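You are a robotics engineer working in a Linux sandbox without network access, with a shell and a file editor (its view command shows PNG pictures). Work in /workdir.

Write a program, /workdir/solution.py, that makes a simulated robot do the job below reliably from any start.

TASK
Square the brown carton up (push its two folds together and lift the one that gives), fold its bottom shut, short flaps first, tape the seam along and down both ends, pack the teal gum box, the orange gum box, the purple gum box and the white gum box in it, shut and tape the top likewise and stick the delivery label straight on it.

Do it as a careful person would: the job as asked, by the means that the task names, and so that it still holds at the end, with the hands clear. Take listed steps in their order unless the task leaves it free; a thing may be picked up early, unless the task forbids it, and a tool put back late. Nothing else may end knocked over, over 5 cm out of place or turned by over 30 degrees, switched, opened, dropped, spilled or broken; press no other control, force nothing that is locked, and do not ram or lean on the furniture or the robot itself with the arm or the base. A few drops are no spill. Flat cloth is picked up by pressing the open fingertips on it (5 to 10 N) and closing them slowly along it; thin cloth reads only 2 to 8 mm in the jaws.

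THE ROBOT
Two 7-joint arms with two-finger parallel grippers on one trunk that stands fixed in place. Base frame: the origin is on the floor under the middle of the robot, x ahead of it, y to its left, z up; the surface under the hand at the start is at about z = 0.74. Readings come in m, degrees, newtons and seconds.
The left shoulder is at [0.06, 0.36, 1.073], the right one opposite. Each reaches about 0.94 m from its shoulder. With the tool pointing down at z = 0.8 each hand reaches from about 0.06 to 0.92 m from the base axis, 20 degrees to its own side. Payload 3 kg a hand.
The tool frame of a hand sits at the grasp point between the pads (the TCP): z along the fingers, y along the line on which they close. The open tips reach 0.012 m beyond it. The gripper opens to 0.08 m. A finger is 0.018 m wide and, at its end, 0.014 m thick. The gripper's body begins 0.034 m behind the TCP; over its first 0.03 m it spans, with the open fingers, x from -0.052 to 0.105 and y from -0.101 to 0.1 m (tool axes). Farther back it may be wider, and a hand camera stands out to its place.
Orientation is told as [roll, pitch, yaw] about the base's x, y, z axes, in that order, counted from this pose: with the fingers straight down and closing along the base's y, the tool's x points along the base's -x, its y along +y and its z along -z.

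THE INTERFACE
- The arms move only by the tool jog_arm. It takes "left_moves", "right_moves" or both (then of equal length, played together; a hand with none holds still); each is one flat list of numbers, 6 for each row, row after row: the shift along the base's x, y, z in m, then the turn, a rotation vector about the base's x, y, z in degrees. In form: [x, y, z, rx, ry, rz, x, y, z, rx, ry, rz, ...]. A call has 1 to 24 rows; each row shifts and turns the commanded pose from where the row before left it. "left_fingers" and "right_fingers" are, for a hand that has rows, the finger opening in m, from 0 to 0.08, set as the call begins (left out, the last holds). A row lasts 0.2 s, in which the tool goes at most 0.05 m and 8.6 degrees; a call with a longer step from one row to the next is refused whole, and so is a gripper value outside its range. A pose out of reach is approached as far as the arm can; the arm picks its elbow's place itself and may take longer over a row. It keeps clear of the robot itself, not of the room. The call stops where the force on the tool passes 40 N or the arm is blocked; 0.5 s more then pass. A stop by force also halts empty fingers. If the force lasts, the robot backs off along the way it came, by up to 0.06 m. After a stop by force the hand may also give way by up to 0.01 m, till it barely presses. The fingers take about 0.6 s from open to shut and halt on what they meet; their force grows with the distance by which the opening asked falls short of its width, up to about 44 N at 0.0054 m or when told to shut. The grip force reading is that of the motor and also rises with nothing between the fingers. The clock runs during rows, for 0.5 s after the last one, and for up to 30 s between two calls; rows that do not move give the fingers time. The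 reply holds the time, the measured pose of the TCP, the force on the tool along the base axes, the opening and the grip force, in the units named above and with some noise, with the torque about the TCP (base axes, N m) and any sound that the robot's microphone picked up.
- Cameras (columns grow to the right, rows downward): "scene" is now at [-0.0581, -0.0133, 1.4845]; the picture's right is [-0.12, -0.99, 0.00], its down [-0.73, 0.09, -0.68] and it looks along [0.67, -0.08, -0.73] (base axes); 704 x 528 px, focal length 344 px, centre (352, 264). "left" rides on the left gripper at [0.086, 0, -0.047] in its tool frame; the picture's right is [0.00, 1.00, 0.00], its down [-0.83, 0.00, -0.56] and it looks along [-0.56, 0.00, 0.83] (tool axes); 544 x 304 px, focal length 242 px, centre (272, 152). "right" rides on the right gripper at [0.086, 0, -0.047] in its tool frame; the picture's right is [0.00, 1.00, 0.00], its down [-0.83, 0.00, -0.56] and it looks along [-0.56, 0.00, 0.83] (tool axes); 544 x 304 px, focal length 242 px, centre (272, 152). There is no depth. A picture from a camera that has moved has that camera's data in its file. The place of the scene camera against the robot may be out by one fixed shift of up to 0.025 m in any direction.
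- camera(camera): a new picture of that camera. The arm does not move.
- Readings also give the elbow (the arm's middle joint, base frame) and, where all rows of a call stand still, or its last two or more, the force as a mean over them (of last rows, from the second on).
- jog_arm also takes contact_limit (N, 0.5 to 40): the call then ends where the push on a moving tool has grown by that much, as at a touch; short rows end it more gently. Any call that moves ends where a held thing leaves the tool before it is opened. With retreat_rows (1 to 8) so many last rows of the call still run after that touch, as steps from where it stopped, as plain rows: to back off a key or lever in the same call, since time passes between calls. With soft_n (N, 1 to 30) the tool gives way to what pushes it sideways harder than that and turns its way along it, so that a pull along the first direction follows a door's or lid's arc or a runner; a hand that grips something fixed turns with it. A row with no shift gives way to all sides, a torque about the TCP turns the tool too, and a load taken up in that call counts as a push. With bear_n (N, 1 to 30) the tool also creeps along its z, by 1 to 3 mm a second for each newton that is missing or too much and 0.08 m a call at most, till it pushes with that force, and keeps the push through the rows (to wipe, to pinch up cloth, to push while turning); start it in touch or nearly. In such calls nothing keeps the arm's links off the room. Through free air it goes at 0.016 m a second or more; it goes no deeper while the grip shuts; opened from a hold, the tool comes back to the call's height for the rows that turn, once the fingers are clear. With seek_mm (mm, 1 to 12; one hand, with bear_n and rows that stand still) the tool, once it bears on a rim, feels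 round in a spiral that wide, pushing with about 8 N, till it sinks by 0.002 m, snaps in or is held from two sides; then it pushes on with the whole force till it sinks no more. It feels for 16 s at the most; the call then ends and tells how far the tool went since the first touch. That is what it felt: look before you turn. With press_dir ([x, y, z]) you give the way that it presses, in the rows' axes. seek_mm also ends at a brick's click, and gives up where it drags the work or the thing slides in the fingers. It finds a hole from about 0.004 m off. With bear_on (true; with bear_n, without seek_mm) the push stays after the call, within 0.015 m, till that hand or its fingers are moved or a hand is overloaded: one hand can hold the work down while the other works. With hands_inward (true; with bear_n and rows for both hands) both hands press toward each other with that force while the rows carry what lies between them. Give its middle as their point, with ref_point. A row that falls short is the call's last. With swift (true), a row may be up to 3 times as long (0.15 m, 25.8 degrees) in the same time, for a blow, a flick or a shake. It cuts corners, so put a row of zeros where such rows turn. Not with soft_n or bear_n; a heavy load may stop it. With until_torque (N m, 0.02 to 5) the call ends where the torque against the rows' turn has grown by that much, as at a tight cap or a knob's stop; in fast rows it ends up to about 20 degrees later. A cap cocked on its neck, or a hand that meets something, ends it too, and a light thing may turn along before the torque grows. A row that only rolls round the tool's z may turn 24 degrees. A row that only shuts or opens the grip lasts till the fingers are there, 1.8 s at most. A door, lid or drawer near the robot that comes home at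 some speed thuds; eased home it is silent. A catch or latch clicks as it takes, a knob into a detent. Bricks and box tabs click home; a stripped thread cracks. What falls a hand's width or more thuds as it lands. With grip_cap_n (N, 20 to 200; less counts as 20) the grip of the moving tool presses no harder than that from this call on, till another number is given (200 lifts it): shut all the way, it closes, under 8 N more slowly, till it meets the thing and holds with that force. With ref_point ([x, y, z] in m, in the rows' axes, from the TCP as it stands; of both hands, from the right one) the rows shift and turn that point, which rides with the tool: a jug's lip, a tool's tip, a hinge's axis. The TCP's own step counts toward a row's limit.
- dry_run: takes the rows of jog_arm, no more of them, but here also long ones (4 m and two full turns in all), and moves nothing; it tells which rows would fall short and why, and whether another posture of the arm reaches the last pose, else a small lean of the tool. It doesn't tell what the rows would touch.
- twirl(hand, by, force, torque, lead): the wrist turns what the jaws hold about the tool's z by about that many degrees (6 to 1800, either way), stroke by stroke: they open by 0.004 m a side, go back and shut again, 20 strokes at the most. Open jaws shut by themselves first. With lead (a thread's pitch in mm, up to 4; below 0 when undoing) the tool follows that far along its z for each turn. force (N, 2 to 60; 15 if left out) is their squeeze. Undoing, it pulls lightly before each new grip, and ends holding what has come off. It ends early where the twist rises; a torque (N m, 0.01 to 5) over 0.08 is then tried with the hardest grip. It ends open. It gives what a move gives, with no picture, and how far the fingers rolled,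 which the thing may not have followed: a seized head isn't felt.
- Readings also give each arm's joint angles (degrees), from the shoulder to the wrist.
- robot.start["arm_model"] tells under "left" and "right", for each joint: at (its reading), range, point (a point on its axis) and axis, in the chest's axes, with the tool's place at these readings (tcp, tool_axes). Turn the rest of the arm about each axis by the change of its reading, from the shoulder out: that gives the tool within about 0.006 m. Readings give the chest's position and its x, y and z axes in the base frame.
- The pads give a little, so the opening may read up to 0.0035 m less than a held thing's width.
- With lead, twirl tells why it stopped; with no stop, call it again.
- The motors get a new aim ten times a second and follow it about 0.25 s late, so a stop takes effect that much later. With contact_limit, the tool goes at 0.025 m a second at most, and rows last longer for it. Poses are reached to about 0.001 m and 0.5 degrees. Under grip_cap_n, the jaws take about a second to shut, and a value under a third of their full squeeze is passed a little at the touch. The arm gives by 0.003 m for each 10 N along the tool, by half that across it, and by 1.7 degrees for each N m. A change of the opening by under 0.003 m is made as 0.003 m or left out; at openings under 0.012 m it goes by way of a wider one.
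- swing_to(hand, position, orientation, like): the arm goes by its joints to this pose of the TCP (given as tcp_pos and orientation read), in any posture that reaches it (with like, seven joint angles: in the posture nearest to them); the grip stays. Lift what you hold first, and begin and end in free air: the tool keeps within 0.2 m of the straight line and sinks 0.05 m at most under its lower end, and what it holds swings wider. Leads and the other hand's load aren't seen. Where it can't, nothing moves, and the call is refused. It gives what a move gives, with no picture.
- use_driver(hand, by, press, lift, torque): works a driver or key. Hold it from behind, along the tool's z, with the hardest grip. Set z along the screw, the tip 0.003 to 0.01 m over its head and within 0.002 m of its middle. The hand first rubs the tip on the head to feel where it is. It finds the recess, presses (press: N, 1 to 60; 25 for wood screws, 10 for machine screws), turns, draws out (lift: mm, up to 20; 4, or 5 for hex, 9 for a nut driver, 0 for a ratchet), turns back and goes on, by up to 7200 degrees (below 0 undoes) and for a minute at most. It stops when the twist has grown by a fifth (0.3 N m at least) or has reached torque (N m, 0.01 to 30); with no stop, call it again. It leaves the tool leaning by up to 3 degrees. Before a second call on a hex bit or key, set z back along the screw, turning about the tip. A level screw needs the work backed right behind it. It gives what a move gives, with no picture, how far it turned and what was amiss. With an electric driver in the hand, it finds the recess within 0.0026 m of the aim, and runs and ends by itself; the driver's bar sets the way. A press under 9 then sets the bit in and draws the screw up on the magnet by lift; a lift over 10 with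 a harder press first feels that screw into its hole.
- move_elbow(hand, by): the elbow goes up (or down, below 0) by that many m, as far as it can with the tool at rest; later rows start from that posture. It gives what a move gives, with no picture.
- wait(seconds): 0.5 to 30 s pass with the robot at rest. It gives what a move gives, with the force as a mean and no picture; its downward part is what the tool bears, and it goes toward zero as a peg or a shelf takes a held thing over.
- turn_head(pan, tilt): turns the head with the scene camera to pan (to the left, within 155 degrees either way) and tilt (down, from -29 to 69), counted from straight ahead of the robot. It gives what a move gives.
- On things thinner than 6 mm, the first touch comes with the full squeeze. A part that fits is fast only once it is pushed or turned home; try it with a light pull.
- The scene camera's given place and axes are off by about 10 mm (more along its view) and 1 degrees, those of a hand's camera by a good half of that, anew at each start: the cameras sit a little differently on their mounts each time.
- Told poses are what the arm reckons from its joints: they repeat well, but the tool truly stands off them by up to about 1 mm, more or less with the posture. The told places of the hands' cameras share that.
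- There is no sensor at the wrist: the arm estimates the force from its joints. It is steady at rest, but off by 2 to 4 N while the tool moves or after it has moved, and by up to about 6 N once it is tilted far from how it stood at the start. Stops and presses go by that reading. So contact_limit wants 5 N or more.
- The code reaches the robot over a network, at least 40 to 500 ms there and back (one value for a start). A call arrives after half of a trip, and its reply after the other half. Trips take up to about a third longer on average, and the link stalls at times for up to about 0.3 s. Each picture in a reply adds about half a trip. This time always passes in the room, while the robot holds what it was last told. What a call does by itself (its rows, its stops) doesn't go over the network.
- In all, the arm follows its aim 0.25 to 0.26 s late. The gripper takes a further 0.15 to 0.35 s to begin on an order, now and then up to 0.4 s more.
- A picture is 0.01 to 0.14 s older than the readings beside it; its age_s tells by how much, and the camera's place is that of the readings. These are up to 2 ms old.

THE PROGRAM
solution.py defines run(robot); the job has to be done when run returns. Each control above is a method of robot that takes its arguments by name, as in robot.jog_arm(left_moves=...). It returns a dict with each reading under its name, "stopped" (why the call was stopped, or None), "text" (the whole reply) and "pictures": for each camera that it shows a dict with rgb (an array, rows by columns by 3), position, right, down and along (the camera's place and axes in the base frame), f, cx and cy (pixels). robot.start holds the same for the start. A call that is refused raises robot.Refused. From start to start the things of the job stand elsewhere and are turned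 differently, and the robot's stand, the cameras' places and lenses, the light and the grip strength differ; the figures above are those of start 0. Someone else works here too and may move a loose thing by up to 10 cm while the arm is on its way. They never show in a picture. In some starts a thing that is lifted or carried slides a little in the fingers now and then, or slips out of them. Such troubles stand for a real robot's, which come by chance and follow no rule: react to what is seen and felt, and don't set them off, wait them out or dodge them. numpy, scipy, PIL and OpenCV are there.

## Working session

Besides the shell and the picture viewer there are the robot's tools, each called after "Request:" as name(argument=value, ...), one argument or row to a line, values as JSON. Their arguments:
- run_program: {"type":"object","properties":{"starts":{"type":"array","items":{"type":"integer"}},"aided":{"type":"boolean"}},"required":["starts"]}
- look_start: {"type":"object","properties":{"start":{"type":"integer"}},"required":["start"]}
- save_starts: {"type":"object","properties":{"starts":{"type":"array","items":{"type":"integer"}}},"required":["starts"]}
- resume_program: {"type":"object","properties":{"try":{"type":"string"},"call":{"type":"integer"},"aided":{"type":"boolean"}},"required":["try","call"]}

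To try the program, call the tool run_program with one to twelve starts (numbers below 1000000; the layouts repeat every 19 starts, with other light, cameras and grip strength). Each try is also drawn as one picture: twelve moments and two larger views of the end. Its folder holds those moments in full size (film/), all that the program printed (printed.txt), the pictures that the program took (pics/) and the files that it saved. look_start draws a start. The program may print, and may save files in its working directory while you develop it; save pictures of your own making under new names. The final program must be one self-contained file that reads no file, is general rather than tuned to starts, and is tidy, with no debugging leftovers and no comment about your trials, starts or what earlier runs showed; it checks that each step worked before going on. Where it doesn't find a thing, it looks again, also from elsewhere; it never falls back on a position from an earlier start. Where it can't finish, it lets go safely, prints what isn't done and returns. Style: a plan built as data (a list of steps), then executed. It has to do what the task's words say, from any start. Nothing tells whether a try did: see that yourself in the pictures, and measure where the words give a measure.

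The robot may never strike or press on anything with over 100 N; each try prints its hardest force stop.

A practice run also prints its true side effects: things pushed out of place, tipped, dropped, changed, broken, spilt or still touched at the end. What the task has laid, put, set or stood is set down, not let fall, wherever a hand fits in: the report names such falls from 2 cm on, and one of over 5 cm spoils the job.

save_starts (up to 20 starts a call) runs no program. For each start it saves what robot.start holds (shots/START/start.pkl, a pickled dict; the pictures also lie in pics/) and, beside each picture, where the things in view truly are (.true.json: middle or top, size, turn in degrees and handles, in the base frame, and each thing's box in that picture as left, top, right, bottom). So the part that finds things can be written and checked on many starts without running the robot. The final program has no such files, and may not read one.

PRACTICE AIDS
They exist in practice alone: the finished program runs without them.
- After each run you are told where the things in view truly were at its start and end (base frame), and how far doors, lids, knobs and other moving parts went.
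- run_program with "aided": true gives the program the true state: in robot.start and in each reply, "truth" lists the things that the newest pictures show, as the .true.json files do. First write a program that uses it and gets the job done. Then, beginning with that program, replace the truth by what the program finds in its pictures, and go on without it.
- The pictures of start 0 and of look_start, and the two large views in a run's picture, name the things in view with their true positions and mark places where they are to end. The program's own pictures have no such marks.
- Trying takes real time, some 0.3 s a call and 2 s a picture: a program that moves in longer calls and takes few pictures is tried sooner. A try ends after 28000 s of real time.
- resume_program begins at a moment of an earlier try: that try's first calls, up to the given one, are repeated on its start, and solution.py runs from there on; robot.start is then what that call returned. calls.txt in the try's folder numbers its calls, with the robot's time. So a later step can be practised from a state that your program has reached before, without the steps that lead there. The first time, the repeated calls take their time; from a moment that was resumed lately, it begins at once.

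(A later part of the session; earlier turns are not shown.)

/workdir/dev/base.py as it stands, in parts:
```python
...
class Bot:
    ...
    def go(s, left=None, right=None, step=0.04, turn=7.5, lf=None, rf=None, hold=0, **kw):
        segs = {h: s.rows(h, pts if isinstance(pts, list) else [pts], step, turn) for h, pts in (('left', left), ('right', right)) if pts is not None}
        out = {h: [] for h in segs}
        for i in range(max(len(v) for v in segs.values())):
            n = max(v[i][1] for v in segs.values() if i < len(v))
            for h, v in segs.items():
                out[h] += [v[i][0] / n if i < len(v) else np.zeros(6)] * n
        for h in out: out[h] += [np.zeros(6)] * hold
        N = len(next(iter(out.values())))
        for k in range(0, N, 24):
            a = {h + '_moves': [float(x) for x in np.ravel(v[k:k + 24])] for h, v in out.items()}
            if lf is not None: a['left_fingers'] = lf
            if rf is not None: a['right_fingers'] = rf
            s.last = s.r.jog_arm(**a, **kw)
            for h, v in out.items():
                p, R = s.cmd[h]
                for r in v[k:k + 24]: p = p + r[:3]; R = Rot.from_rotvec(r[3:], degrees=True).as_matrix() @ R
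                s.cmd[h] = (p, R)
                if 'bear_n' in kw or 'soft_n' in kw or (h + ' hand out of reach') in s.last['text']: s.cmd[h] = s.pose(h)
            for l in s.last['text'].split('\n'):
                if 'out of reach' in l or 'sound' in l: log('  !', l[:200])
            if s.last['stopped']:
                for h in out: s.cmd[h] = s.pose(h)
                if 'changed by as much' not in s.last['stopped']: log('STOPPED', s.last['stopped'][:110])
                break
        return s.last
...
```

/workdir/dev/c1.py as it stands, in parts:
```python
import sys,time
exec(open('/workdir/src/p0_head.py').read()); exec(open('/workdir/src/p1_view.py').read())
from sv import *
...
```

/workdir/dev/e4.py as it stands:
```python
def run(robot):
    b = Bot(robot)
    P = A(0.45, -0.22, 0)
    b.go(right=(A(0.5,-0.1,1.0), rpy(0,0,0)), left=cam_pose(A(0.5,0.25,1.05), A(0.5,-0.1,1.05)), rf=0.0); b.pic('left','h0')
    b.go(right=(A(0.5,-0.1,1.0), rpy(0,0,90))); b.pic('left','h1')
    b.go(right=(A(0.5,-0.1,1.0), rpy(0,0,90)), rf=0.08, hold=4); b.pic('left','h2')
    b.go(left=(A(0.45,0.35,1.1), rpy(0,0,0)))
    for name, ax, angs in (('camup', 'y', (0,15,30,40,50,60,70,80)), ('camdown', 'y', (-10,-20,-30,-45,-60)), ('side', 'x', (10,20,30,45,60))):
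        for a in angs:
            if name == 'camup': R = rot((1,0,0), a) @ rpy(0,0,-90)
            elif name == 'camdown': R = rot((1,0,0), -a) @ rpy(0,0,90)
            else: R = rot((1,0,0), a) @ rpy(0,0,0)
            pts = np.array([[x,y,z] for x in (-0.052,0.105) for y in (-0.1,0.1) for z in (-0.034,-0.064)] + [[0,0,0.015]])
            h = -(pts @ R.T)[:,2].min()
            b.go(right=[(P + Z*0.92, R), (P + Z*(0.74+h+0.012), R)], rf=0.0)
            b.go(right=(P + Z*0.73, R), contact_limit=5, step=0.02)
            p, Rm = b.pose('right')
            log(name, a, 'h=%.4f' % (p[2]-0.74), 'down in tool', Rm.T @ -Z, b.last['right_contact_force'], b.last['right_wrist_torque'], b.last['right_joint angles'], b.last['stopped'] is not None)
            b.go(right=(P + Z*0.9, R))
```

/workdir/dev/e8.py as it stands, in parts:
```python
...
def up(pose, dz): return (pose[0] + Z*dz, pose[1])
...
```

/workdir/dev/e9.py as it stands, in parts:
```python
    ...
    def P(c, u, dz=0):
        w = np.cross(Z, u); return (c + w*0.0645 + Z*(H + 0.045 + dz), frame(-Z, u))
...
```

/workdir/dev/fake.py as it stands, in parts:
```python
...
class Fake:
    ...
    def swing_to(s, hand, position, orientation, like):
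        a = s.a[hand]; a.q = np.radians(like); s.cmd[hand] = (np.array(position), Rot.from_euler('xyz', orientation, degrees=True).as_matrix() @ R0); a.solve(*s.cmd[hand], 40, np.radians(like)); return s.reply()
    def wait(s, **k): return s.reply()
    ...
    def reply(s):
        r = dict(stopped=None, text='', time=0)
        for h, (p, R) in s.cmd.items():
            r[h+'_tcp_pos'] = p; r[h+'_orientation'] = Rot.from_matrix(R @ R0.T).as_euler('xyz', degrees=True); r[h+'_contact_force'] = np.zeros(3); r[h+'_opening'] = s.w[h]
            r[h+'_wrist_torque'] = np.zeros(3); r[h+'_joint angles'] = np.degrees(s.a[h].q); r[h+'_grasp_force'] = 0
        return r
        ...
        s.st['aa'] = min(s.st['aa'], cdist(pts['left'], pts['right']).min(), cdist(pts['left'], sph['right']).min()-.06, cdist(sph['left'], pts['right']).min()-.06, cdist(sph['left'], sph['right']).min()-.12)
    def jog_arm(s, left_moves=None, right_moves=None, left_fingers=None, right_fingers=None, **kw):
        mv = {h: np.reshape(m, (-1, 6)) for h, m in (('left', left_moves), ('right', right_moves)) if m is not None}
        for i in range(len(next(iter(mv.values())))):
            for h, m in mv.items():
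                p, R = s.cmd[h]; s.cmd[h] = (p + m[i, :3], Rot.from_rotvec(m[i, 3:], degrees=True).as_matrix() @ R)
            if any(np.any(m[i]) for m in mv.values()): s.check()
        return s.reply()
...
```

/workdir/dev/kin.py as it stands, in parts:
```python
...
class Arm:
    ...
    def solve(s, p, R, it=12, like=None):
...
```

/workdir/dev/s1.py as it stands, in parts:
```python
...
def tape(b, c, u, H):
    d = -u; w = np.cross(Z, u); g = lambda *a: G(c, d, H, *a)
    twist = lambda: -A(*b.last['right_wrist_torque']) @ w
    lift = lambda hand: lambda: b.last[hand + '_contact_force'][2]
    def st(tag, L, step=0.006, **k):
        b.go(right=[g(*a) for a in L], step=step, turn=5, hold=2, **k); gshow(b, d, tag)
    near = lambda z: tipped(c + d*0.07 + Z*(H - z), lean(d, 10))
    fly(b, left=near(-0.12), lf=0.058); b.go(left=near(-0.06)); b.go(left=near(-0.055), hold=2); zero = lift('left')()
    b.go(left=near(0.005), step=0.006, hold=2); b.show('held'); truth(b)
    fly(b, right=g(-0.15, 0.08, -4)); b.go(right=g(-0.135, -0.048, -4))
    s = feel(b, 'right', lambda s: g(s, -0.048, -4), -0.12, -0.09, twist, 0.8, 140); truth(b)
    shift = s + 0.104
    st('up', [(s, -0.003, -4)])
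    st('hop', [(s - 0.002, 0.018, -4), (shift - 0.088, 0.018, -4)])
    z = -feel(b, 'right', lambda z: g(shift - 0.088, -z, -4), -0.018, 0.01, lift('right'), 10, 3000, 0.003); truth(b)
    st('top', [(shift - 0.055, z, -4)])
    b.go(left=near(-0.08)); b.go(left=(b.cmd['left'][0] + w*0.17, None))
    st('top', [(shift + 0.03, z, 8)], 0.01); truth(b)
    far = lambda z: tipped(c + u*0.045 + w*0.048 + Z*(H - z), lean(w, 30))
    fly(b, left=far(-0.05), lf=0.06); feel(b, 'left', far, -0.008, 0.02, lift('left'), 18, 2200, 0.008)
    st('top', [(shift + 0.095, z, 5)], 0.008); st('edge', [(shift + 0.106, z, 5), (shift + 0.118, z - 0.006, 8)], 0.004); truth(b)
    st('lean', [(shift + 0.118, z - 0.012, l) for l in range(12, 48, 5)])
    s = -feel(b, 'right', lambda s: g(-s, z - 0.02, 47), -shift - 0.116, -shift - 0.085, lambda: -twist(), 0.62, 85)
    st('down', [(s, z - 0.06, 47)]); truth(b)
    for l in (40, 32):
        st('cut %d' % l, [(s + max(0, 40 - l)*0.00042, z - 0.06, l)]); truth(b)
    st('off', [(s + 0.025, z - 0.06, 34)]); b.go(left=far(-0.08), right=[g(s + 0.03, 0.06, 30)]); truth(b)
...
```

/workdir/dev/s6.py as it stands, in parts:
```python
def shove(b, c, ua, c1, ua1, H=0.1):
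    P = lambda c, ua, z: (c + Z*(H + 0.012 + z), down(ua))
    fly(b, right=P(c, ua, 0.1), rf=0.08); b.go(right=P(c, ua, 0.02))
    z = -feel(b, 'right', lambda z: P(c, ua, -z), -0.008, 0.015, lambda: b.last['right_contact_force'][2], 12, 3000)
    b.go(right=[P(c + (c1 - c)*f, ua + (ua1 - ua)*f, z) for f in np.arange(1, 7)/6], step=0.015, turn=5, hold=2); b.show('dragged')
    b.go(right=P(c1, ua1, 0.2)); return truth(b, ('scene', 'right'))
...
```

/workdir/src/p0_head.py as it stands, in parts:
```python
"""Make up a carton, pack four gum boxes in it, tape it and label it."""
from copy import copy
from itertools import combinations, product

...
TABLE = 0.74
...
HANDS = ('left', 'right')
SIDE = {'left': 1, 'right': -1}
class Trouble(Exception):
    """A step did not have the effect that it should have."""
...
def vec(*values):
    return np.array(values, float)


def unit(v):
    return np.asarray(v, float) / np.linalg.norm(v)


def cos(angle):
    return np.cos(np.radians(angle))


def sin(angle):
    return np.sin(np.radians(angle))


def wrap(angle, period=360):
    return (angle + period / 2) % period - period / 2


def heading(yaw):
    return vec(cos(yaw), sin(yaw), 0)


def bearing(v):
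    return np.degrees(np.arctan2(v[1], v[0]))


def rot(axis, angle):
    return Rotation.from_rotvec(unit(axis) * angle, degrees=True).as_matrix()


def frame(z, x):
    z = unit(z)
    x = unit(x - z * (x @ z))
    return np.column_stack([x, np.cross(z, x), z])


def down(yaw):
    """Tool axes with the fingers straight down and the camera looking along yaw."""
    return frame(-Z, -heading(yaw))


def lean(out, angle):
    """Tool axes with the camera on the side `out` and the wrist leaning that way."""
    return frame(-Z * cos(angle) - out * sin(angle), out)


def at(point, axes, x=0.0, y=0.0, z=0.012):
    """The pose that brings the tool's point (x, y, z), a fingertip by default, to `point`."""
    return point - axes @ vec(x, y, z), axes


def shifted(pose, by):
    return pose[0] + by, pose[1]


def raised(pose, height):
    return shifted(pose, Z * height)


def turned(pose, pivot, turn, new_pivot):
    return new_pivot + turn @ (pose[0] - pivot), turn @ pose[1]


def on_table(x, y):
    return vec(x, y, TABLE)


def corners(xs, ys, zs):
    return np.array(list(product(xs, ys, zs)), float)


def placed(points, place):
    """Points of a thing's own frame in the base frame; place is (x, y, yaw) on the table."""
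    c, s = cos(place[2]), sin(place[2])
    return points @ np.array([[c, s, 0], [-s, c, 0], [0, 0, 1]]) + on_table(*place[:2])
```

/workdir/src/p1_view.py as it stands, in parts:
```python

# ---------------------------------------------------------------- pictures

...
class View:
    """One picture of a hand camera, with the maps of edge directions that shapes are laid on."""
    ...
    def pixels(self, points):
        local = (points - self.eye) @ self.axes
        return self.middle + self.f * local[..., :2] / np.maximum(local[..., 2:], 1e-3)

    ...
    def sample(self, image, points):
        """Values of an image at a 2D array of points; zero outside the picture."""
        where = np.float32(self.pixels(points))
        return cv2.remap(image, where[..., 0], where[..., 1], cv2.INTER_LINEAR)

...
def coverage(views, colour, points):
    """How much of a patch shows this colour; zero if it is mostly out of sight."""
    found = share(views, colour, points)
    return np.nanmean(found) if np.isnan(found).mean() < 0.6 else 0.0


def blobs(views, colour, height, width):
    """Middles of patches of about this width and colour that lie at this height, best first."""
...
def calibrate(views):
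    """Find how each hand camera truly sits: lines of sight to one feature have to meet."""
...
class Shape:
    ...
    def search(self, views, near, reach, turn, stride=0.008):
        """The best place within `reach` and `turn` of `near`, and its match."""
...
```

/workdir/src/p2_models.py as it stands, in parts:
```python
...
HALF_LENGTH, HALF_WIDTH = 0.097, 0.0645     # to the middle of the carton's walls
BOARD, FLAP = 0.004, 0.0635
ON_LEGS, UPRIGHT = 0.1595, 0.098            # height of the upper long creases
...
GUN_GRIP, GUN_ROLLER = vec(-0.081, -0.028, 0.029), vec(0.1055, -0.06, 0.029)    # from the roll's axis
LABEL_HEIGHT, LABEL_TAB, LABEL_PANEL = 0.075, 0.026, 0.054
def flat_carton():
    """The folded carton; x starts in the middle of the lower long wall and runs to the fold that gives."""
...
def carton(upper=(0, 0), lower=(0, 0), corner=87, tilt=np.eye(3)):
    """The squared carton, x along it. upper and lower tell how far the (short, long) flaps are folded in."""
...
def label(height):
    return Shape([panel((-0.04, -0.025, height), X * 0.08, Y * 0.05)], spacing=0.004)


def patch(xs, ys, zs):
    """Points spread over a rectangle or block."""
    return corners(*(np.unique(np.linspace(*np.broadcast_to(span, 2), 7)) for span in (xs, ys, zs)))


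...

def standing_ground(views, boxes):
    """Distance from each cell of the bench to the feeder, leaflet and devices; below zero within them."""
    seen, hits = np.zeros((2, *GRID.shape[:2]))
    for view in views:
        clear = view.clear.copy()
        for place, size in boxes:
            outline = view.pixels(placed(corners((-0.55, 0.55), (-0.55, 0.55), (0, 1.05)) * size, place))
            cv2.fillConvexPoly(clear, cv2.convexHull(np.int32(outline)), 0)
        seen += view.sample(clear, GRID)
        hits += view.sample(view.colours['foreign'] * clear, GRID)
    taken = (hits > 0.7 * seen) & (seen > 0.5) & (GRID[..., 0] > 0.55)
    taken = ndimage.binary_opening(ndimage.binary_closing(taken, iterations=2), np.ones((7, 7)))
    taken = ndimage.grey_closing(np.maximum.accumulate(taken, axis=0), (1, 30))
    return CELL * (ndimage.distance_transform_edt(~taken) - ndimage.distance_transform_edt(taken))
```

View /workdir/v/m.png

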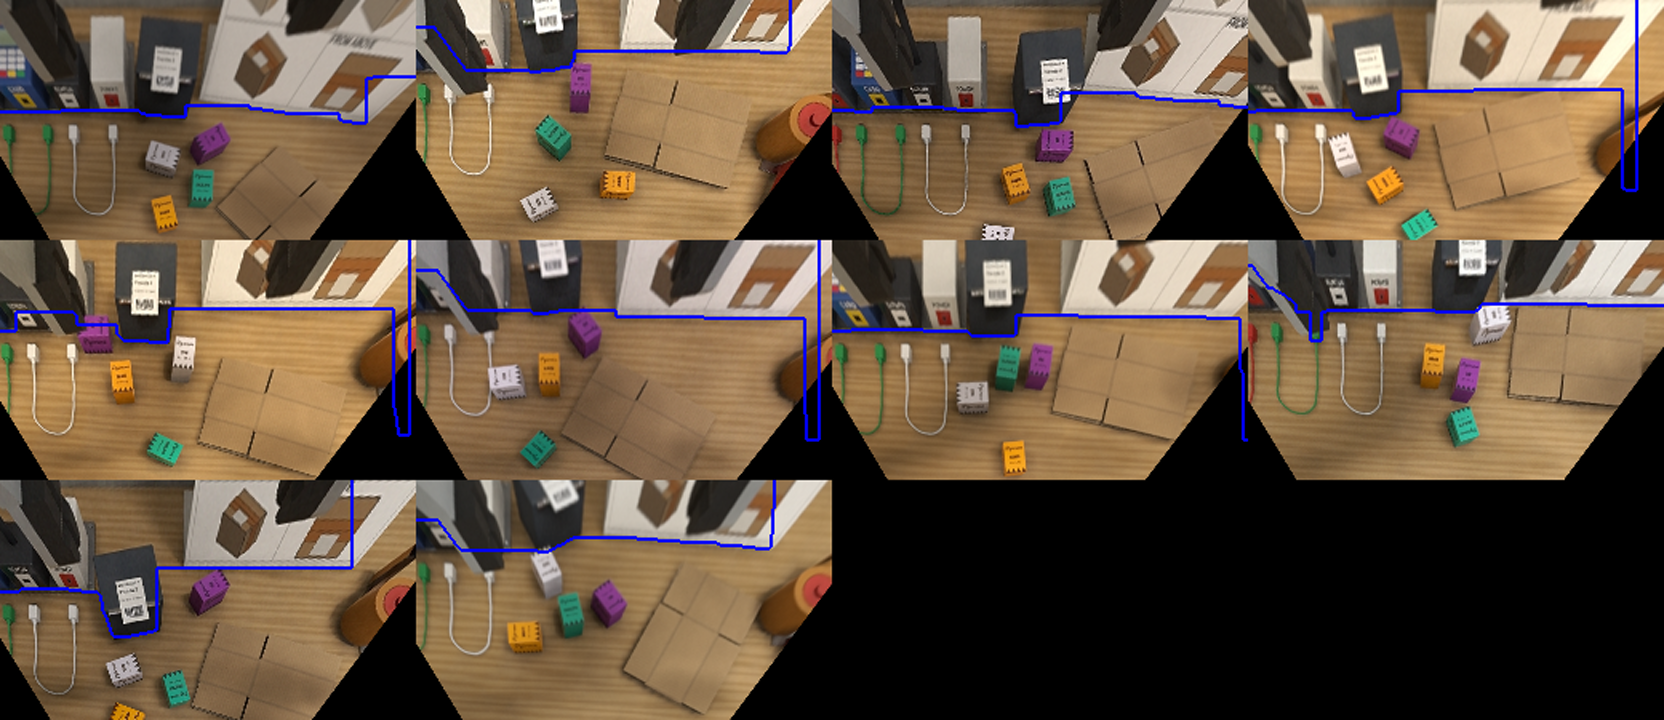

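```bash
cd /workdir/src; python3 - <<'E'
p=open('p2_models.py').read()
a=p.index('def standing_ground(')
p=p[:a]+'''def standing_ground(views, boxes, feeder):
    """Distance from each cell of the bench to the feeder, leaflet and devices; below zero within them."""
    seen, hits = np.zeros((2, *GRID.shape[:2]))
    for view in views:
        clear = view.clear.copy()
        for place, size in boxes:
            outline = view.pixels(placed(corners((-0.55, 0.55), (-0.55, 0.55), (0, 1.05)) * size, place))
            cv2.fillConvexPoly(clear, cv2.convexHull(np.int32(outline)), 0)
        seen += view.sample(clear, GRID)
        hits += view.sample(view.colours['foreign'] * clear, GRID)
    taken = (hits > 0.7 * seen) & (seen > 0.5) & (GRID[..., 0] > 0.55)
    taken = ndimage.binary_opening(ndimage.binary_closing(taken, iterations=2), np.ones((7, 7)))
    local = unplaced(GRID, feeder)
    taken |= (abs(local[..., 0] - 0.04) < 0.055) & (abs(local[..., 1]) < 0.06)
    taken = ndimage.grey_closing(np.maximum.accumulate(taken, axis=0), (1, 30))
    return CELL * (ndimage.distance_transform_edt(~taken) - ndimage.distance_transform_edt(taken))


'''
open('p2_models.py','w').write(p)
p=open('p0_head.py').read()
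p=p.rstrip('\n')+'''


def unplaced(points, place):
    return (points - on_table(*place[:2])) @ rot(Z, place[2])


def bearings(place):
    """The middle of a place, the direction along it and the direction to the left of that."""
    return on_table(*place[:2]), heading(place[2]), heading(place[2] + 90)


def close_to(place, other, distance, angle):
    return np.hypot(*(place[:2] - other[:2])) < distance and abs(wrap(place[2] - other[2])) < angle


'''
p=p.replace("from copy import copy\n","from collections import namedtuple\nfrom copy import copy\nfrom functools import partial\n")
open('p0_head.py','w').write(p)
E
cat > p3_rig.py <<'E'
# ---------------------------------------------------------------- the arms

CAMERA = vec(0.086, 0, -0.047), frame(vec(-0.5619, 0, 0.8272), Y)
POSTURE = {'left': [-20, -8, -4, 128, -20, 60, 20], 'right': [20, -8, 4, 128, 20, 60, 20]}


def each(make):
    """One value for each hand, made from its side: 1 for the left, -1 for the right."""
    return {hand: make(SIDE[hand]) for hand in HANDS}


def camera_pose(eye, target, yaw):
    """The pose in which the hand's camera looks from `eye` at `target`, with the fingers towards yaw."""
    along = target - eye
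    axes = frame(along, np.cross(heading(yaw), along)) @ CAMERA[1].T
    return eye - axes @ CAMERA[0], axes


HOME = each(lambda side: camera_pose(vec(0.36, 0.2 * side, 1.16), vec(0.52, 0, 0.84), -35 * side))
ASIDE = each(lambda side: (vec(0.42, 0.52 * side, 1.1), down(0)))


def tilt_and_yaw(hand, axes):
    """Split the tool's axes into a tilt from straight down and a yaw within the wrist's range."""
    hinge = np.cross(-Z, axes[:, 2]) + 1e-9
    tilt = unit(hinge) * np.arctan2(np.linalg.norm(hinge), -axes[2, 2])
    middle = -60 * SIDE[hand]
    return tilt, middle + wrap(bearing(Rotation.from_rotvec(-tilt).apply(-axes[:, 0])) - middle)


def flight(hand, start, goal):
    """A straight path on which the wrist stays within its range."""
    (tilt, yaw), (new_tilt, new_yaw) = tilt_and_yaw(hand, start[1]), tilt_and_yaw(hand, goal[1])
    return [(start[0] + (goal[0] - start[0]) * f,
             Rotation.from_rotvec(tilt + (new_tilt - tilt) * f).as_matrix() @ down(yaw + (new_yaw - yaw) * f))
            for f in np.arange(1, 7) / 6]


def within_reach(hand, pose):
    wrist = pose[0] - 0.21 * pose[1][:, 2]
    return (np.linalg.norm(wrist - vec(0.06, 0.36 * SIDE[hand], 1.073)) < 0.765
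            and abs(tilt_and_yaw(hand, pose[1])[1] + 60 * SIDE[hand]) < 145)


class Rig:
    """The two arms with their cameras. `aim` holds the commanded pose of each hand."""

    def __init__(self, robot):
        self.robot, self.reading = robot, robot.start
        self.aim = {hand: self.pose(hand) for hand in HANDS}
        self.mounts = {hand: np.zeros(6) for hand in HANDS}
        self.moves = 0

    def pose(self, hand):
        turn = Rotation.from_euler('xyz', self.reading[hand + '_orientation'], degrees=True)
        return vec(*self.reading[hand + '_tcp_pos']), turn.as_matrix() @ down(0)

    def opening(self, hand):
        return self.reading[hand + '_opening']

    def support(self, hand):
        return self.reading[hand + '_contact_force'][2]

    def torque(self, hand):
        return vec(*self.reading[hand + '_wrist_torque'])

    def holds(self, hand, width=None):
        if width is not None and abs(self.opening(hand) + 0.001 - width) > 0.005:
            return False
        return self.opening(hand) > 0.008 and self.reading[hand + '_grasp_force'] > 12

    def move(self, paths, step=0.04, turn=7.5, jaws=None, rest=0, touch=None):
        """Take each hand to a pose, or through a list of poses. Tells whether a touch ended the move."""
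        legs = []
        for hand, path in paths.items():
            poses = [self.aim[hand]] + (path if isinstance(path, list) else [path])
            legs.append([np.r_[b[0] - a[0], Rotation.from_matrix(b[1] @ a[1].T).as_rotvec(degrees=True)]
                         for a, b in zip(poses, poses[1:])])
        legs = np.array(legs)
        sizes = np.linalg.norm(legs.reshape(len(legs), -1, 2, 3), axis=3) / (step, turn)
        counts = np.ceil(sizes.max((0, 2))).clip(1).astype(int)
        rows = np.pad(np.repeat(legs / counts[:, None], counts, axis=1), ((0, 0), (0, rest), (0, 0)))
        options = {} if jaws is None else {hand + '_fingers': jaws for hand in paths}
        if touch:
            options['contact_limit'] = touch
        for first in range(0, rows.shape[1], 24):
            self.play(dict(zip(paths, rows[:, first:first + 24])), options)
            stop = self.reading['stopped']
            if stop and touch and 'changed by as much' in stop:
                return True
            if stop:
                raise Trouble(stop)
        return False

    def play(self, rows, options):
        moves = {hand + '_moves': part.ravel().tolist() for hand, part in rows.items()}
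        self.reading = self.robot.jog_arm(**moves, **options)
        self.moves += 1
        short = []
        for hand, part in rows.items():
            point, axes = self.aim[hand]
            for row in part:
                point, axes = point + row[:3], Rotation.from_rotvec(row[3:], degrees=True).as_matrix() @ axes
            lost = self.reading['stopped'] or hand + ' hand out of reach' in self.reading['text']
            self.aim[hand] = self.pose(hand) if lost else (point, axes)
            short.append(np.linalg.norm(self.aim[hand][0] - point))
        if max(short) > 0.012 and not self.reading['stopped']:
            raise Trouble('a pose is out of reach')

    def fly(self, goals, jaws=None):
        """Move briskly through free air."""
        self.move({hand: flight(hand, self.aim[hand], goal) for hand, goal in goals.items()}, 0.049, 8.5, jaws, rest=1)
        self.aim.update({hand: self.pose(hand) for hand in goals})

    def rise(self, hands, height, step=0.04):
        self.move({hand: raised(self.aim[hand], height) for hand in hands}, step)

    def grip(self, hand, opening):
        self.move({hand: self.aim[hand]}, jaws=opening, rest=4)

    def dwell(self, seconds):
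        self.reading = self.robot.wait(seconds=seconds)

    def feel(self, hand, pose, start, limit, sense, goal, stiffness, stride=0.004):
        """Advance along pose(x) in small steps until sense() has grown by `goal`; gives that x."""
        self.move({hand: pose(start)}, 0.01, rest=3)
        x, zero = start, sense()
        while sense() - zero < 0.88 * goal:
            x += np.clip((goal - sense() + zero) / stiffness, 0.001, stride)
            if x > limit:
                raise Trouble('the hand felt nothing where the carton should be')
            self.move({hand: pose(x)}, 0.004, rest=2)
        return x

    def press(self, hand, pose, start, limit, force, stride=0.004):
        """Lower a hand from `start` below the pose until it bears with this force; gives the depth."""
        return self.feel(hand, lambda x: raised(pose, -x), start, limit, partial(self.support, hand),
                         force, 2800, stride)

    def go_home(self):
        """Bring both hands to where they watch the carton, with the elbows up."""
        away = {hand: pose for hand, pose in HOME.items() if np.linalg.norm(self.aim[hand][0] - pose[0]) > 0.005}
        if away:
            self.fly(away, jaws=0.08)
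        for hand in away:
            if abs(np.subtract(self.reading[hand + '_joint angles'], POSTURE[hand])).max() > 10:
                self.swing(hand, HOME[hand], POSTURE[hand])

    def swing(self, hand, pose, posture):
        orientation = Rotation.from_matrix(pose[1] @ down(0).T).as_euler('xyz', degrees=True)
        self.reading = self.robot.swing_to(hand=hand, position=pose[0].tolist(), orientation=orientation.tolist(),
                                           like=posture)
        self.moves += 1
        self.aim[hand] = self.pose(hand)

    def look(self, hand):
        picture = self.robot.camera(camera=hand)['pictures'][hand]
        return View(picture, hand, self.pose(hand), self.opening(hand), self.mounts[hand])

    def let_go(self):
        """Set down whatever is held, open the hands and draw them back and up."""
        for hand in HANDS:
            if self.holds(hand):
                self.move({hand: raised(self.aim[hand], TABLE + 0.02 - self.aim[hand][0][2])}, touch=8)
            if self.opening(hand) < 0.075:
                self.grip(hand, min(0.08, self.opening(hand) + 0.012))
        low = [hand for hand in HANDS if self.aim[hand][0][2] < TABLE + 0.27]
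        if low:
            self.move({hand: shifted(self.aim[hand], -0.03 * self.aim[hand][1][:, 2]) for hand in low}, 0.01)
            self.move({hand: raised(self.aim[hand], TABLE + 0.3 - self.aim[hand][0][2]) for hand in low}, 0.02)
        self.go_home()


E
cat > p4_job.py <<'E'
# ---------------------------------------------------------------- what is known of the bench

COLOURS = ('teal', 'orange', 'purple', 'white')
SLOTS = corners((0.365, 0.475), (0.29, 0.39, 0.49), (TABLE,))
OPENING_PLACE = vec(0.47, 0.0, -90)
STAGES = {
    'flat': flat_carton(),
    'square': carton(tilt=rot(X, 90)),
    'standing': carton(),
    'short flaps in': carton((92, 0)),
    'bottom shut': carton((60, 55)),
    'bottom taped': carton((90, 90)),
    'on end': carton((90, 90), tilt=rot(Y, 90)),
    'open': carton((0, 0), (90, 90), 93),
    'spread': carton((0, -55), (90, 90), 93),
    'top short flaps in': carton((58, -55), (90, 90), 93),
    'top shut': carton((50, 43), (90, 90), 93),
    'sealed': carton((90, 90), (90, 90), 93),
}
# Places from which the bench is searched: the camera's x, its y outwards from the middle of the hand's half, z, yaw.
LOOKOUTS = ((0.40, 0.04, 1.08, 0), (0.52, 0.02, 1.14, 0), (0.58, 0.22, 1.12, 90), (0.64, 0.08, 1.12, 135),
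            (0.34, 0.22, 1.14, 20), (0.62, 0.02, 1.2, 0))
HALVES = {'left': on_table(0.63, 0.10), 'right': on_table(0.63, -0.28)}


class Job:
    """The robot, and where the things were last seen."""

    def __init__(self, robot):
        self.rig = Rig(robot)
        self.stage, self.carton = 'flat', None
        self.boxes, self.packed = {}, {}
        self.gun = self.gun_home = self.label = self.ground = None
        self.work = vec(0.53, 0.0, 5)
        self.views, self.viewed_at = [], None

    def scan(self):
        """Pictures of the bench from one lookout after the other; yields all that were taken so far."""
        views = []
        self.rig.go_home()
        for x, out, z, yaw in LOOKOUTS:
            self.rig.fly({hand: camera_pose(vec(x, middle[1] + out * SIDE[hand], z), middle, -yaw * SIDE[hand])
                          for hand, middle in HALVES.items()})
            views = views + [self.rig.look(hand) for hand in HANDS]
            yield views

    def seek(self, what, find, views=()):
        """Find a thing in these pictures, or else in new ones from more and more places."""
        found = find(views) if views else None
        if found is None:
            found = next((found for found in map(find, self.scan()) if found is not None), None)
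            self.rig.go_home()
        if found is None:
            raise Trouble(f'the {what} is not to be seen')
        return found

    def watch(self):
        """The pictures of both hands from their home poses; new ones if anything has moved since."""
        self.rig.go_home()
        if self.viewed_at != self.rig.moves:
            self.views, self.viewed_at = [self.rig.look(hand) for hand in HANDS], self.rig.moves
        return self.views

    def sight(self, *stages):
        """Find the carton, and tell which of these stages it is at."""
        expected = {stage: self.carton for stage in stages}
        self.stage, self.carton = self.seek('carton', partial(find_carton, expected), self.watch())
        return self.stage

    def seek_box(self, colour, views=()):
        self.boxes[colour] = self.seek(colour + ' gum box', partial(find_box, colour=colour), views)


def find_carton(expected, views):
    """The stage and place that fit best, searched near the expected place first."""
    for reach, turn, stride in ((0.024, 10, 0.008), (0.132, 90, 0.012)):
        fits = {stage: STAGES[stage].search(views, near, reach, turn, stride) for stage, near in expected.items()}
        stage = max(fits, key=lambda name: fits[name][1])
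        if fits[stage][1] > 0.36:
            return stage, fits[stage][0]
    return None


def find_flat_carton(views):
    place, match = STAGES['flat'].search(views[:4], vec(0.62, -0.12, 0), 0.24, 180, 0.012)
    return place if match > 0.36 else None


def survey(job):
    rig = job.rig
    views = next(views for views in job.scan() if len(views) == 8)
    rig.mounts = calibrate(views)
    job.carton = job.seek('carton', find_flat_carton, views)
    job.gun = job.seek('tape gun', find_gun, views)
    job.label = job.seek('label', find_label, views)
    for colour in COLOURS:
        job.seek_box(colour, views)
    job.work[0] = np.clip(job.label[0] - 0.235, 0.515, 0.53)
    job.ground = standing_ground(views, job.boxes.values(), job.label)


# ---------------------------------------------------------------- gum boxes

Grasp = namedtuple('Grasp', 'cost hand pose width slot')
HAND = np.vstack([patch((-0.02, 0.02), (-0.1, 0.1), -0.034), patch((-0.052, -0.03), (-0.016, 0.016), -0.046),
                  patch((0.075, 0.107), (-0.016, 0.016), -0.05), patch((-0.045, 0.045), (-0.1, 0.1), -0.1)])


def gape(width):
    return min(0.08, width + 0.022)


def clearance(job, pose, opening, others):
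    """How far the open hand stays from the other boxes, the label and all that stands at the back."""
    finger = np.vstack([patch((-0.009, 0.009), (0, 0.014), 0.012), patch((-0.01, 0.01), (0, 0.026), -0.022)])
    finger = finger + Y * opening / 2
    points = np.vstack([HAND, finger, finger * (1, -1, 1)]) @ pose[1].T + pose[0]
    apart = ndimage.map_coordinates(job.ground, ((points - GRID[0, 0])[:, :2] / CELL).T, order=1, mode='nearest')
    above = points[:, 2] - TABLE - 0.08
    gaps = [np.where(apart > 0, np.maximum(apart, above), (above + 2.5 * apart) / 2)]
    for place, size in [*others, (job.label, (0.08, 0.05, LABEL_HEIGHT))]:
        gaps.append((abs(unplaced(points, place)) - np.multiply(size, (0.5, 0.5, 1))).max(1))
    return np.min(gaps)


def grasps(job, colour):
    """The ways to take a box and set it on a free slot, each with a cost that is lower the safer it is."""
    place, size = job.boxes[colour]
    others = [box for name, box in job.boxes.items() if name != colour]
    free = [slot for slot in SLOTS if all(np.hypot(*(slot - other)[:2]) > 0.085 for other, _ in others)]
    for hand, quarter, tilt in product(HANDS, range(4), (0, 15, 30, -15)):
        width = size[1 - quarter % 2]
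        pose = placed(Z * (size[2] - 0.001), place), lean(-heading(place[2] + 90 * quarter), tilt)
        ends = [(slot + Z * size[2], lean(-X, tilt)) for slot in free]
        ends = [end for end in ends if within_reach(hand, end) and within_reach(hand, raised(end, 0.13))]
        if ends and within_reach(hand, pose) and within_reach(hand, raised(pose, 0.13)):
            room = min(clearance(job, pose, gape(width), others), 0.012)
            cost = (-1000 * room + abs(tilt) / 15 + 3 * (width > 0.06) + (hand == 'right')
                    + abs(tilt_and_yaw(hand, pose[1])[1] + 30 * SIDE[hand]) / 90)
            yield Grasp(cost, hand, pose, width, ends[0])


def best_grasp(job, colour):
    grasp = min(grasps(job, colour), key=lambda option: option.cost, default=None)
    if grasp is None:
        raise Trouble(f'the {colour} gum box is out of reach')
    return grasp


def descend_and_grip(rig, hand, pose, width):
    rig.move({hand: raised(pose, 0.06)})
    if rig.move({hand: pose}, 0.005, touch=12):
        raise Trouble('the fingers met something on the way down')
    rig.grip(hand, 0.0)
    if not rig.holds(hand, width):
        raise Trouble('the grip is not as wide as it should be')


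def pick_box(job, colour, plan):
    """Look at a box again from just above it and take it with the grasp that `plan` gives."""
    rig = job.rig
    for _ in range(4):
        grasp, before = plan(job, colour), job.boxes[colour][0]
        other, = set(HANDS) - {grasp.hand}
        rig.fly({other: ASIDE[other], grasp.hand: raised(grasp.pose, TABLE + 0.3 - grasp.pose[0][2])}, gape(grasp.width))
        rig.move({grasp.hand: raised(grasp.pose, 0.13)}, rest=1)
        moves = rig.moves
        job.seek_box(colour, [rig.look(grasp.hand)])
        now = job.boxes[colour][0]
        turn = wrap(now[2] - before[2], 180)
        if rig.moves == moves and np.hypot(*(now - before)[:2]) < 0.008 and abs(turn) < 8:
            pose = turned(grasp.pose, on_table(*before[:2]), rot(Z, turn), on_table(*now[:2]))
            descend_and_grip(rig, grasp.hand, pose, grasp.width)
            return grasp
        rig.move({grasp.hand: raised(rig.aim[grasp.hand], TABLE + 0.3 - rig.aim[grasp.hand][0][2])})
    raise Trouble(f'the {colour} gum box does not stay where it was seen')


def set_down(rig, hand, pose, width, opening):
    rig.move({hand: raised(pose, 0.03)}, 0.03)
    if not rig.holds(hand, width):
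        raise Trouble('the load has left the fingers')
    rig.move({hand: pose}, 0.005, touch=10)
    rig.grip(hand, opening)


def in_slot(job, colour):
    return np.hypot(*(SLOTS[:, :2] - job.boxes[colour][0][:2]).T).min() < 0.03


def bench_is_clear(job):
    return all(in_slot(job, colour) for colour in job.boxes)


def park(job, colour):
    rig = job.rig
    grasp = pick_box(job, colour, best_grasp)
    rig.rise([grasp.hand], 0.13)
    rig.fly({grasp.hand: raised(grasp.slot, 0.13)})
    set_down(rig, grasp.hand, grasp.slot, grasp.width, gape(grasp.width))
    rig.move({grasp.hand: raised(grasp.slot, 0.13)}, rest=1)
    view = rig.look(grasp.hand)
    rig.rise([grasp.hand], 0.13)
    job.seek_box(colour, [view])


def clear_bench(job):
    """Set the boxes aside, the easiest first."""
    for _ in COLOURS:
        loose = [colour for colour in job.boxes if not in_slot(job, colour)]
        if loose:
            park(job, min(loose, key=lambda colour: best_grasp(job, colour).cost))


def packing_grasp(job, colour):
    place, size = job.boxes[colour]
    pose = placed(Z * (size[2] + 0.002), place), down(wrap(place[2] + 45, 180) - 45)
    return Grasp(0, 'left', pose, size[1], None)


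def look_inside(job):
    middle, along, _ = bearings(job.carton)
    job.rig.fly({'right': ASIDE['right'], 'left': camera_pose(middle + Z * 0.36, middle, job.carton[2])}, 0.08)
    return job.rig.look('left')


def pack(job, colour):
    """Lay a box on the lower of the two stacks in the carton."""
    rig = job.rig
    job.sight('spread')
    if not in_slot(job, colour):
        park(job, colour)
    middle, along, _ = bearings(job.carton)
    stacks = {end: sum(height for where, height in job.packed.values() if where == end) for end in (1, -1)}
    end = min(stacks, key=stacks.get)
    grasp = pick_box(job, colour, packing_grasp)
    height = job.boxes[colour][1][2]
    spot = middle + along * end * 0.04
    pose = spot + Z * max(0.0665, 2 * BOARD + stacks[end] + height + 0.002), frame(-Z, -along * end)
    rig.rise(['left'], 0.2)
    rig.fly({'left': raised(pose, 0.16)})
    set_down(rig, 'left', pose, grasp.width, grasp.width + 0.008)
    rig.rise(['left'], 0.2)
    view = look_inside(job)
    top = patch((-0.025, 0.025), (-0.015, 0.015), 2 * BOARD + stacks[end] + height)
    if coverage([view], colour, placed(top + X * end * 0.04, job.carton)) < 0.5:
        raise Trouble(f'the {colour} gum box is not seen in the carton')
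    job.packed[colour] = end, height
    del job.boxes[colour]


E
cat > p5_steps.py <<'E'
# ---------------------------------------------------------------- moving the carton

def carton_is(job, stage, *earlier, place=None):
    """Whether the carton is at this stage rather than at an earlier one, and near a place if one is given."""
    return job.sight(stage, *earlier) == stage and (place is None or close_to(job.carton, place, 0.02, 6))


def drag(job, spot, twist, goal):
    """Press the open fingers on a spot of the carton and slide it to `goal`."""
    rig, start = job.rig, job.carton
    change = vec(*(goal - start)[:2], wrap(goal[2] - start[2]))
    twist += 180 * (abs(wrap(start[2] + change[2] / 2 + twist - 58)) > 90)

    def pose(place):
        return at(placed(spot, place), down(place[2] + twist))

    rig.fly({'left': ASIDE['left'], 'right': raised(pose(start), 0.12)}, 0.08)
    rig.move({'right': raised(pose(start), 0.04)})
    depth = rig.press('right', pose(start), -0.015, 0.015, 12)
    path = [start + change * (f, f, max(0, 2 * f - 1)) for f in np.arange(1, 13) / 12]
    job.carton = goal
    rig.move({'right': [raised(pose(place), -depth) for place in path]}, 0.015, 5, rest=2)
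    rig.rise(['right'], 0.15)


def centre_flat(job):
    drag(job, vec(0.0625, 0, 0.009), 90, OPENING_PLACE)


def square_up(job):
    """Squeeze the two folds together, lift the right one and lead it past the upright, as the creases spring back."""
    rig = job.rig
    middle, along, _ = bearings(job.carton)

    def left(x, z, tilt=15):
        return at(middle + along * x + Z * z, lean(-along, tilt), x=-0.009)

    def right(x, z):
        return at(middle + along * x + Z * z, lean(along, 15), x=-0.009)

    def arc(angle, bite, squeeze=0.002):
        return right(0.095 - squeeze + (0.125 - bite) * cos(angle), 0.0045 + (0.125 - bite) * sin(angle))

    rig.fly({'left': left(-0.11, 0.15), 'right': right(0.235, 0.15)}, 0.05)
    rig.move({'left': left(-0.11, 0.04), 'right': right(0.235, 0.04)})
    rig.move({'left': left(-0.11, 0.0048), 'right': right(0.235, 0.0087)}, 0.005)
    rig.move({'left': left(-0.089, 0.0048), 'right': right(0.215, 0.0087)}, 0.004)
    rig.move({'right': [arc(angle, 0.003, 0.003) for angle in (8, 14, 20)]}, 0.005)
    rig.move({'right': [arc(angle, 0.003, 0.003) for angle in (30, 40)]}, 0.008)
    rig.move({'left': [left(-0.09, 0.0062, 21), left(-0.09, 0.0078, 27), left(-0.09, 0.009, 32)],
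              'right': [arc(angle, 0.002, 0.003) for angle in (50, 60, 70)]}, 0.008)
    rig.move({'right': [arc(76, 0.004), arc(82, 0.007)]}, 0.008)
    rig.move({'left': [left(-0.11, 0.012, 32), left(-0.22, 0.1, 32)]}, 0.02)
    rig.move({'right': [arc(angle, np.interp(angle, (90, 130), (0.006, 0.002)))
                        for angle in (90, 100, 110, 120, 128, 134)]}, 0.008, rest=2)
    rig.dwell(6)
    rig.move({'right': [arc(angle, 0.002) for angle in range(130, 85, -10)]}, 0.008, rest=2)
    rig.move({'right': arc(90, -0.05)}, 0.01)
    rig.move({'left': left(-0.22, 0.25, 32), 'right': arc(90, -0.12)})


def roll_over(rig, axis, half, start, goal, first, lift, yaw, tilt=64):
    """Hug two opposite walls at the point `start`, roll a quarter turn about axis and set that point at `goal`."""
    def hands(gap, done, height=0.0):
        turn = rot(Z, yaw * done) @ rot(axis, 90 * done - first)
        return each(lambda side: turned(at(start + axis * side * (half + gap), lean(-axis * side, -tilt), x=0.009),
                                        start, turn, start + (goal - start) * done + Z * height))

    squeeze = -0.004
    rig.fly(hands(0.04, 0, 0.12), 0.04)
    rig.move(hands(0.025, 0), 0.02)
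    rig.move(hands(squeeze, 0), 0.005, rest=2)
    swing = [hands(squeeze, f, 0.015 + lift * sin(180 * f)) for f in np.arange(13) / 12]
    rig.move({hand: [poses[hand] for poses in swing] for hand in HANDS}, 0.02, 8)
    rig.move(hands(squeeze, 1), 0.005, rest=2)
    rig.move(hands(0.026, 1), 0.01)
    rig.move(hands(0.046, 1, 0.1))
    back = rot(rot(Z, yaw) @ axis, first - 90)
    rig.move({hand: (point + Z * 0.04, back @ axes) for hand, (point, axes) in rig.aim.items()})


def stand_up(job):
    """Roll the squared carton onto its top flaps, so that its bottom is up."""
    middle, along, _ = bearings(job.carton)
    yaw = wrap(OPENING_PLACE[2] - job.carton[2])
    job.carton = OPENING_PLACE
    roll_over(job.rig, -along, 0.099, middle + Z * 0.0665, on_table(*OPENING_PLACE[:2]) + Z * 0.1115, 35, 0.03, yaw, 60)


def turn_lengthwise(job):
    """Carry the carton by a long flap to the work place, with its seam pointing away from the robot."""
    rig = job.rig
    start = vec(*job.carton[:2], wrap(job.carton[2] - 45, 180) + 45)

    def pose(place, height=0.0):
        return placed(vec(0, HALF_WIDTH, ON_LEGS + 0.045 + height), place), frame(-Z, heading(place[2]))

    rig.fly({'left': pose(start, 0.08), 'right': ASIDE['right']}, 0.04)
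    rig.move({'left': pose(start)}, 0.01)
    rig.grip('left', 0.0)
    job.carton = job.work
    rig.move({'left': pose(start, 0.02)}, 0.01)
    rig.move({'left': flight('left', pose(start, 0.02), pose(job.work, 0.02))})
    rig.move({'left': pose(job.work)}, 0.006, rest=2)
    rig.grip('left', 0.04)
    rig.rise(['left'], 0.08)


def tip_over(job, grip, goal, first, lift):
    """Roll the carton a quarter turn away from the robot; grip and goal are (ahead, up) from its middle."""
    start = vec(*job.carton[:2], wrap(job.carton[2], 180))
    job.carton = job.work
    roll_over(job.rig, heading(start[2] + 90), 0.0665, placed(vec(grip[0], 0, grip[1]), start),
              placed(vec(goal[0], 0, goal[1]), job.work), first, lift, job.work[2] - start[2])


# ---------------------------------------------------------------- flaps

def flap_point(place, out, reach, crease, angle, radius, off):
    """A point `radius` from the crease of a flap that is folded in by `angle`, and `off` outside it."""
    return (on_table(*place[:2]) + out * reach + Z * crease + radius * (Z * cos(angle) - out * sin(angle))
            + off * (out * cos(angle) + Z * sin(angle)))


def fold_short(job, height, ends, cameras, sway, angle):
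    """Push both short flaps in with the inner fingers and hold them there, so that they stay down."""
    rig = job.rig

    def pose(side, angle, gap=0.0):
        out, camera = ends * side, cameras[side]
        tilt = np.interp(angle, (135, 153), (12, 0))
        axes = rot(np.cross(camera, Z), sway) @ frame(-Z * cos(tilt) - out * sin(tilt), camera)
        radius = np.interp(angle, (15, 75, 90, 153), (0.045, 0.038, 0.024, 0.03))
        point = flap_point(job.carton, out, HALF_LENGTH + gap, height - BOARD, angle, radius, 0.002)
        return at(point, axes, y=-np.sign(axes[:, 1] @ out) * (0.054 if angle < 78 else 0.04))

    angles = [*range(0, angle - 4, 15), angle]
    rig.fly(each(lambda side: raised(pose(side, 0, 0.025), 0.06)), 0.08)
    rig.move(each(lambda side: pose(side, 0, 0.025)), 0.015)
    rig.move(each(lambda side: [pose(side, a) for a in angles]), 0.008, rest=2)
    rig.dwell(7)
    rig.move(each(lambda side: [pose(side, a) for a in angles[-2:4:-1]]), 0.006)
    rig.move(each(lambda side: raised(pose(side, 60), 0.03)), 0.01)
    rig.rise(HANDS, 0.07)


def fold_bottom_short(job):
    left_end = heading(wrap(job.carton[2] - 90, 180) + 90)
    near_side = np.cross(Z, left_end)
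    fold_short(job, ON_LEGS, left_end, {1: near_side, -1: near_side}, 14, 153)


def fold_top_short(job):
    _, along, across = bearings(job.carton)
    fold_short(job, UPRIGHT, along, {1: across, -1: -across}, 0, 106)


def long_flap_pose(place, height, side, angle, gap=0.0):
    """A hand that bears from outside on the long flap on its side, which is folded in by `angle`."""
    out = heading(place[2] + 90) * side
    tilt = np.interp(angle, (-75, 0), (65, 40))
    radius = np.interp(angle, (15, 45, 60, 75), (0.045, 0.042, 0.03, 0.028))
    point = flap_point(place, out, HALF_WIDTH + gap, height, angle, radius, 0.002)
    return at(point, lean(out, tilt), x=-0.009 if angle < 90 - tilt else 0.009)


def release_long(rig, pose):
    rig.dwell(7)
    rig.move(each(lambda side: [pose(side, 75), pose(side, 60), pose(side, 40, 0.01)]), 0.008)
    rig.rise(HANDS, 0.1)


def fold_bottom_long(job):
    rig, pose = job.rig, partial(long_flap_pose, job.carton, ON_LEGS)
    rig.fly(each(lambda side: raised(pose(side, 0, 0.04), 0.09)), 0.05)
    rig.move(each(lambda side: pose(side, 0, 0.02)), 0.015)
    rig.move(each(lambda side: [pose(side, angle) for angle in (*range(0, 80, 15), 92)]), 0.008, rest=2)
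    release_long(rig, pose)


def fold_top_long(job):
    """The left hand holds the short flaps down until the right long flap lies on them, then folds its own."""
    rig, pose = job.rig, partial(long_flap_pose, job.carton, UPRIGHT)
    middle, _, across = bearings(job.carton)
    hold = at(middle + across * 0.04 + Z * UPRIGHT, lean(across, 5))
    angles = (*range(-75, 80, 15), 96)
    rig.fly({'right': raised(pose(-1, -75, 0.05), 0.12)}, 0.06)
    rig.fly({'left': raised(hold, 0.1)}, 0.08)
    rig.move({'left': raised(hold, 0.045), 'right': pose(-1, -75, 0.05)}, 0.02)
    rig.move({'right': pose(-1, -75)}, 0.015)
    rig.move({'left': raised(hold, -0.006)}, 0.008, rest=2)
    rig.move({'right': [pose(-1, angle) for angle in angles]}, 0.008, rest=2)
    rig.move({'left': raised(hold, 0.1)})
    rig.fly({'left': raised(pose(1, -75, 0.05), 0.12)}, 0.06)
    rig.move({'left': [pose(1, -75, 0.05), pose(1, -75)]}, 0.02)
    rig.move({'left': [pose(1, angle) for angle in angles]}, 0.008, rest=2)
    release_long(rig, pose)


def spread_flaps(job):
    """Bend the long flaps outwards, to make room for the hand."""
    rig = job.rig

    def pose(side, angle, gap=0.0):
        out = heading(job.carton[2] + 90) * side
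        return at(flap_point(job.carton, out, HALF_WIDTH, UPRIGHT, -angle, 0.045, -0.002 - gap), lean(out, 22), x=0.009)

    rig.fly(each(lambda side: raised(pose(side, 0, 0.016), 0.07)), 0.05)
    rig.move(each(lambda side: pose(side, 0, 0.016)), 0.015)
    rig.move(each(lambda side: [pose(side, angle) for angle in (*range(0, 95, 15), 100)]), 0.008, rest=2)
    rig.dwell(5)
    rig.move(each(lambda side: [pose(side, angle) for angle in (80, 60, 40)]), 0.01)
    rig.rise(HANDS, 0.1)


# ---------------------------------------------------------------- tape

HANDLE = 0.023


def gun_grasp(place):
    return placed(GUN_GRIP, place), down(place[2])


def take_gun(job):
    rig = job.rig
    rig.go_home()
    for _ in range(4):
        before = job.gun
        rig.fly({'right': raised(gun_grasp(before), 0.27)}, 0.06)
        rig.move({'right': raised(gun_grasp(before), 0.16)}, rest=1)
        moves = rig.moves
        job.gun = job.seek('tape gun', find_gun, [rig.look('right')])
        if rig.moves == moves and close_to(job.gun, before, 0.01, 6):
            descend_and_grip(rig, 'right', gun_grasp(job.gun), HANDLE)
            if job.gun_home is None:
                job.gun_home = job.gun
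            rig.rise(['right'], 0.27, 0.03)
            return
    raise Trouble('the tape gun does not stay where it was seen')


def return_gun(job):
    rig, pose = job.rig, gun_grasp(job.gun_home)
    rig.fly({'right': raised(pose, 0.27)})
    set_down(rig, 'right', pose, HANDLE, 0.06)
    job.gun = job.gun_home
    rig.rise(['right'], 0.25)


def lay_tape(job, height):
    """Run the gun up the far end, along the seam and down the near end, and tip it there to cut."""
    rig = job.rig
    middle, along, across = bearings(job.carton)
    top = middle + Z * (height + BOARD / 2)

    def gun(s, z, tilt):
        """The roller `s` from the middle towards the robot and `z` over the top, the handle leaning the same way."""
        return at(top - along * s + Z * z, frame(across, rot(across, -tilt) @ Z),
                  *((GUN_ROLLER - GUN_GRIP) * (-1, 1, -1)))

    def run_gun(points, step=0.006):
        rig.move({'right': [gun(*point) for point in points]}, step, 5, rest=2)

    def twist():
        return rig.torque('right') @ across

    near_hold = at(top - along * 0.07, lean(-along, 10), x=-0.009)
    far_hold = at(top + along * 0.045 + across * 0.048, lean(across, 30), x=-0.009)
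    rig.fly({'left': raised(near_hold, 0.12)}, 0.058)
    rig.move({'left': raised(near_hold, 0.06)})
    rig.move({'left': raised(near_hold, -0.005)}, 0.006, rest=2)

    rig.fly({'right': shifted(gun(-0.04, 0.12, -4), -across * 0.26)})
    rig.fly({'right': gun(-0.135, 0.1, -4)})
    rig.move({'right': gun(-0.128, -0.048, -4)}, 0.015)
    wall = rig.feel('right', lambda s: gun(s, -0.048, -4), -0.12, -0.09, lambda: -twist(), 0.8, 140)
    run_gun([(wall, -0.003, -4), (wall - 0.002, 0.018, -4), (wall + 0.016, 0.018, -4)])
    z = -rig.press('right', gun(wall + 0.016, 0, -4), -0.018, 0.01, 10, 0.003)
    run_gun([(wall + 0.049, z, -4)])
    rig.move({'left': [raised(near_hold, 0.08), shifted(near_hold, Z * 0.08 + across * 0.17)]})
    run_gun([(wall + 0.134, z, 8)], 0.01)

    rig.fly({'left': raised(far_hold, 0.05)}, 0.06)
    rig.press('left', far_hold, -0.008, 0.02, 18, 0.008)
    run_gun([(wall + 0.199, z, 5)], 0.008)
    run_gun([(wall + 0.21, z, 5), (wall + 0.222, z - 0.006, 8)], 0.004)
    run_gun([(wall + 0.222, z - 0.012, tilt) for tilt in range(12, 48, 5)])
    end = -rig.feel('right', lambda s: gun(-s, z - 0.02, 47), -wall - 0.22, -wall - 0.189, twist, 0.62, 85)
    run_gun([(end, z - 0.06, 47)])
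    run_gun([(end, z - 0.06, 40)])
    run_gun([(end + 0.0034, z - 0.06, 32)])
    run_gun([(end + 0.025, z - 0.06, 34)])
    rig.move({'left': raised(far_hold, 0.08), 'right': gun(end + 0.03, 0.06, 30)})
    rig.fly({'left': HOME['left'], 'right': shifted(gun(0.02, 0.1, 10), -across * 0.26)})


def tape_seam(job, height):
    take_gun(job)
    job.sight_with_gun = None
    lay_tape(job, height)
    return_gun(job)


def is_taped(job, height, stage, earlier):
    if not carton_is(job, stage, earlier):
        return False
    middle, along, across = bearings(job.carton)
    job.rig.fly({'right': ASIDE['right'],
                 'left': camera_pose(middle + along * 0.21 + across * 0.08 + Z * 0.37,
                                     middle + along * 0.1 + Z * height, job.carton[2] + 90)})
    far = job.rig.look('left')
    return True


# ---------------------------------------------------------------- label

def flat_hand(along, dip):
    """Tool axes with the fingers pointing along and `dip` downwards, one above the other."""
    return frame(along * cos(dip) - Z * sin(dip), np.cross(Z, along))


def label_station(job):
    return vec(0.52, min(-0.1, job.label[1] - 0.2), job.work[2])


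def make_way(job):
    drag(job, Z * (UPRIGHT + BOARD / 2), 0, label_station(job))


def peel_label(job):
    rig = job.rig
    middle, along, _ = bearings(job.label)
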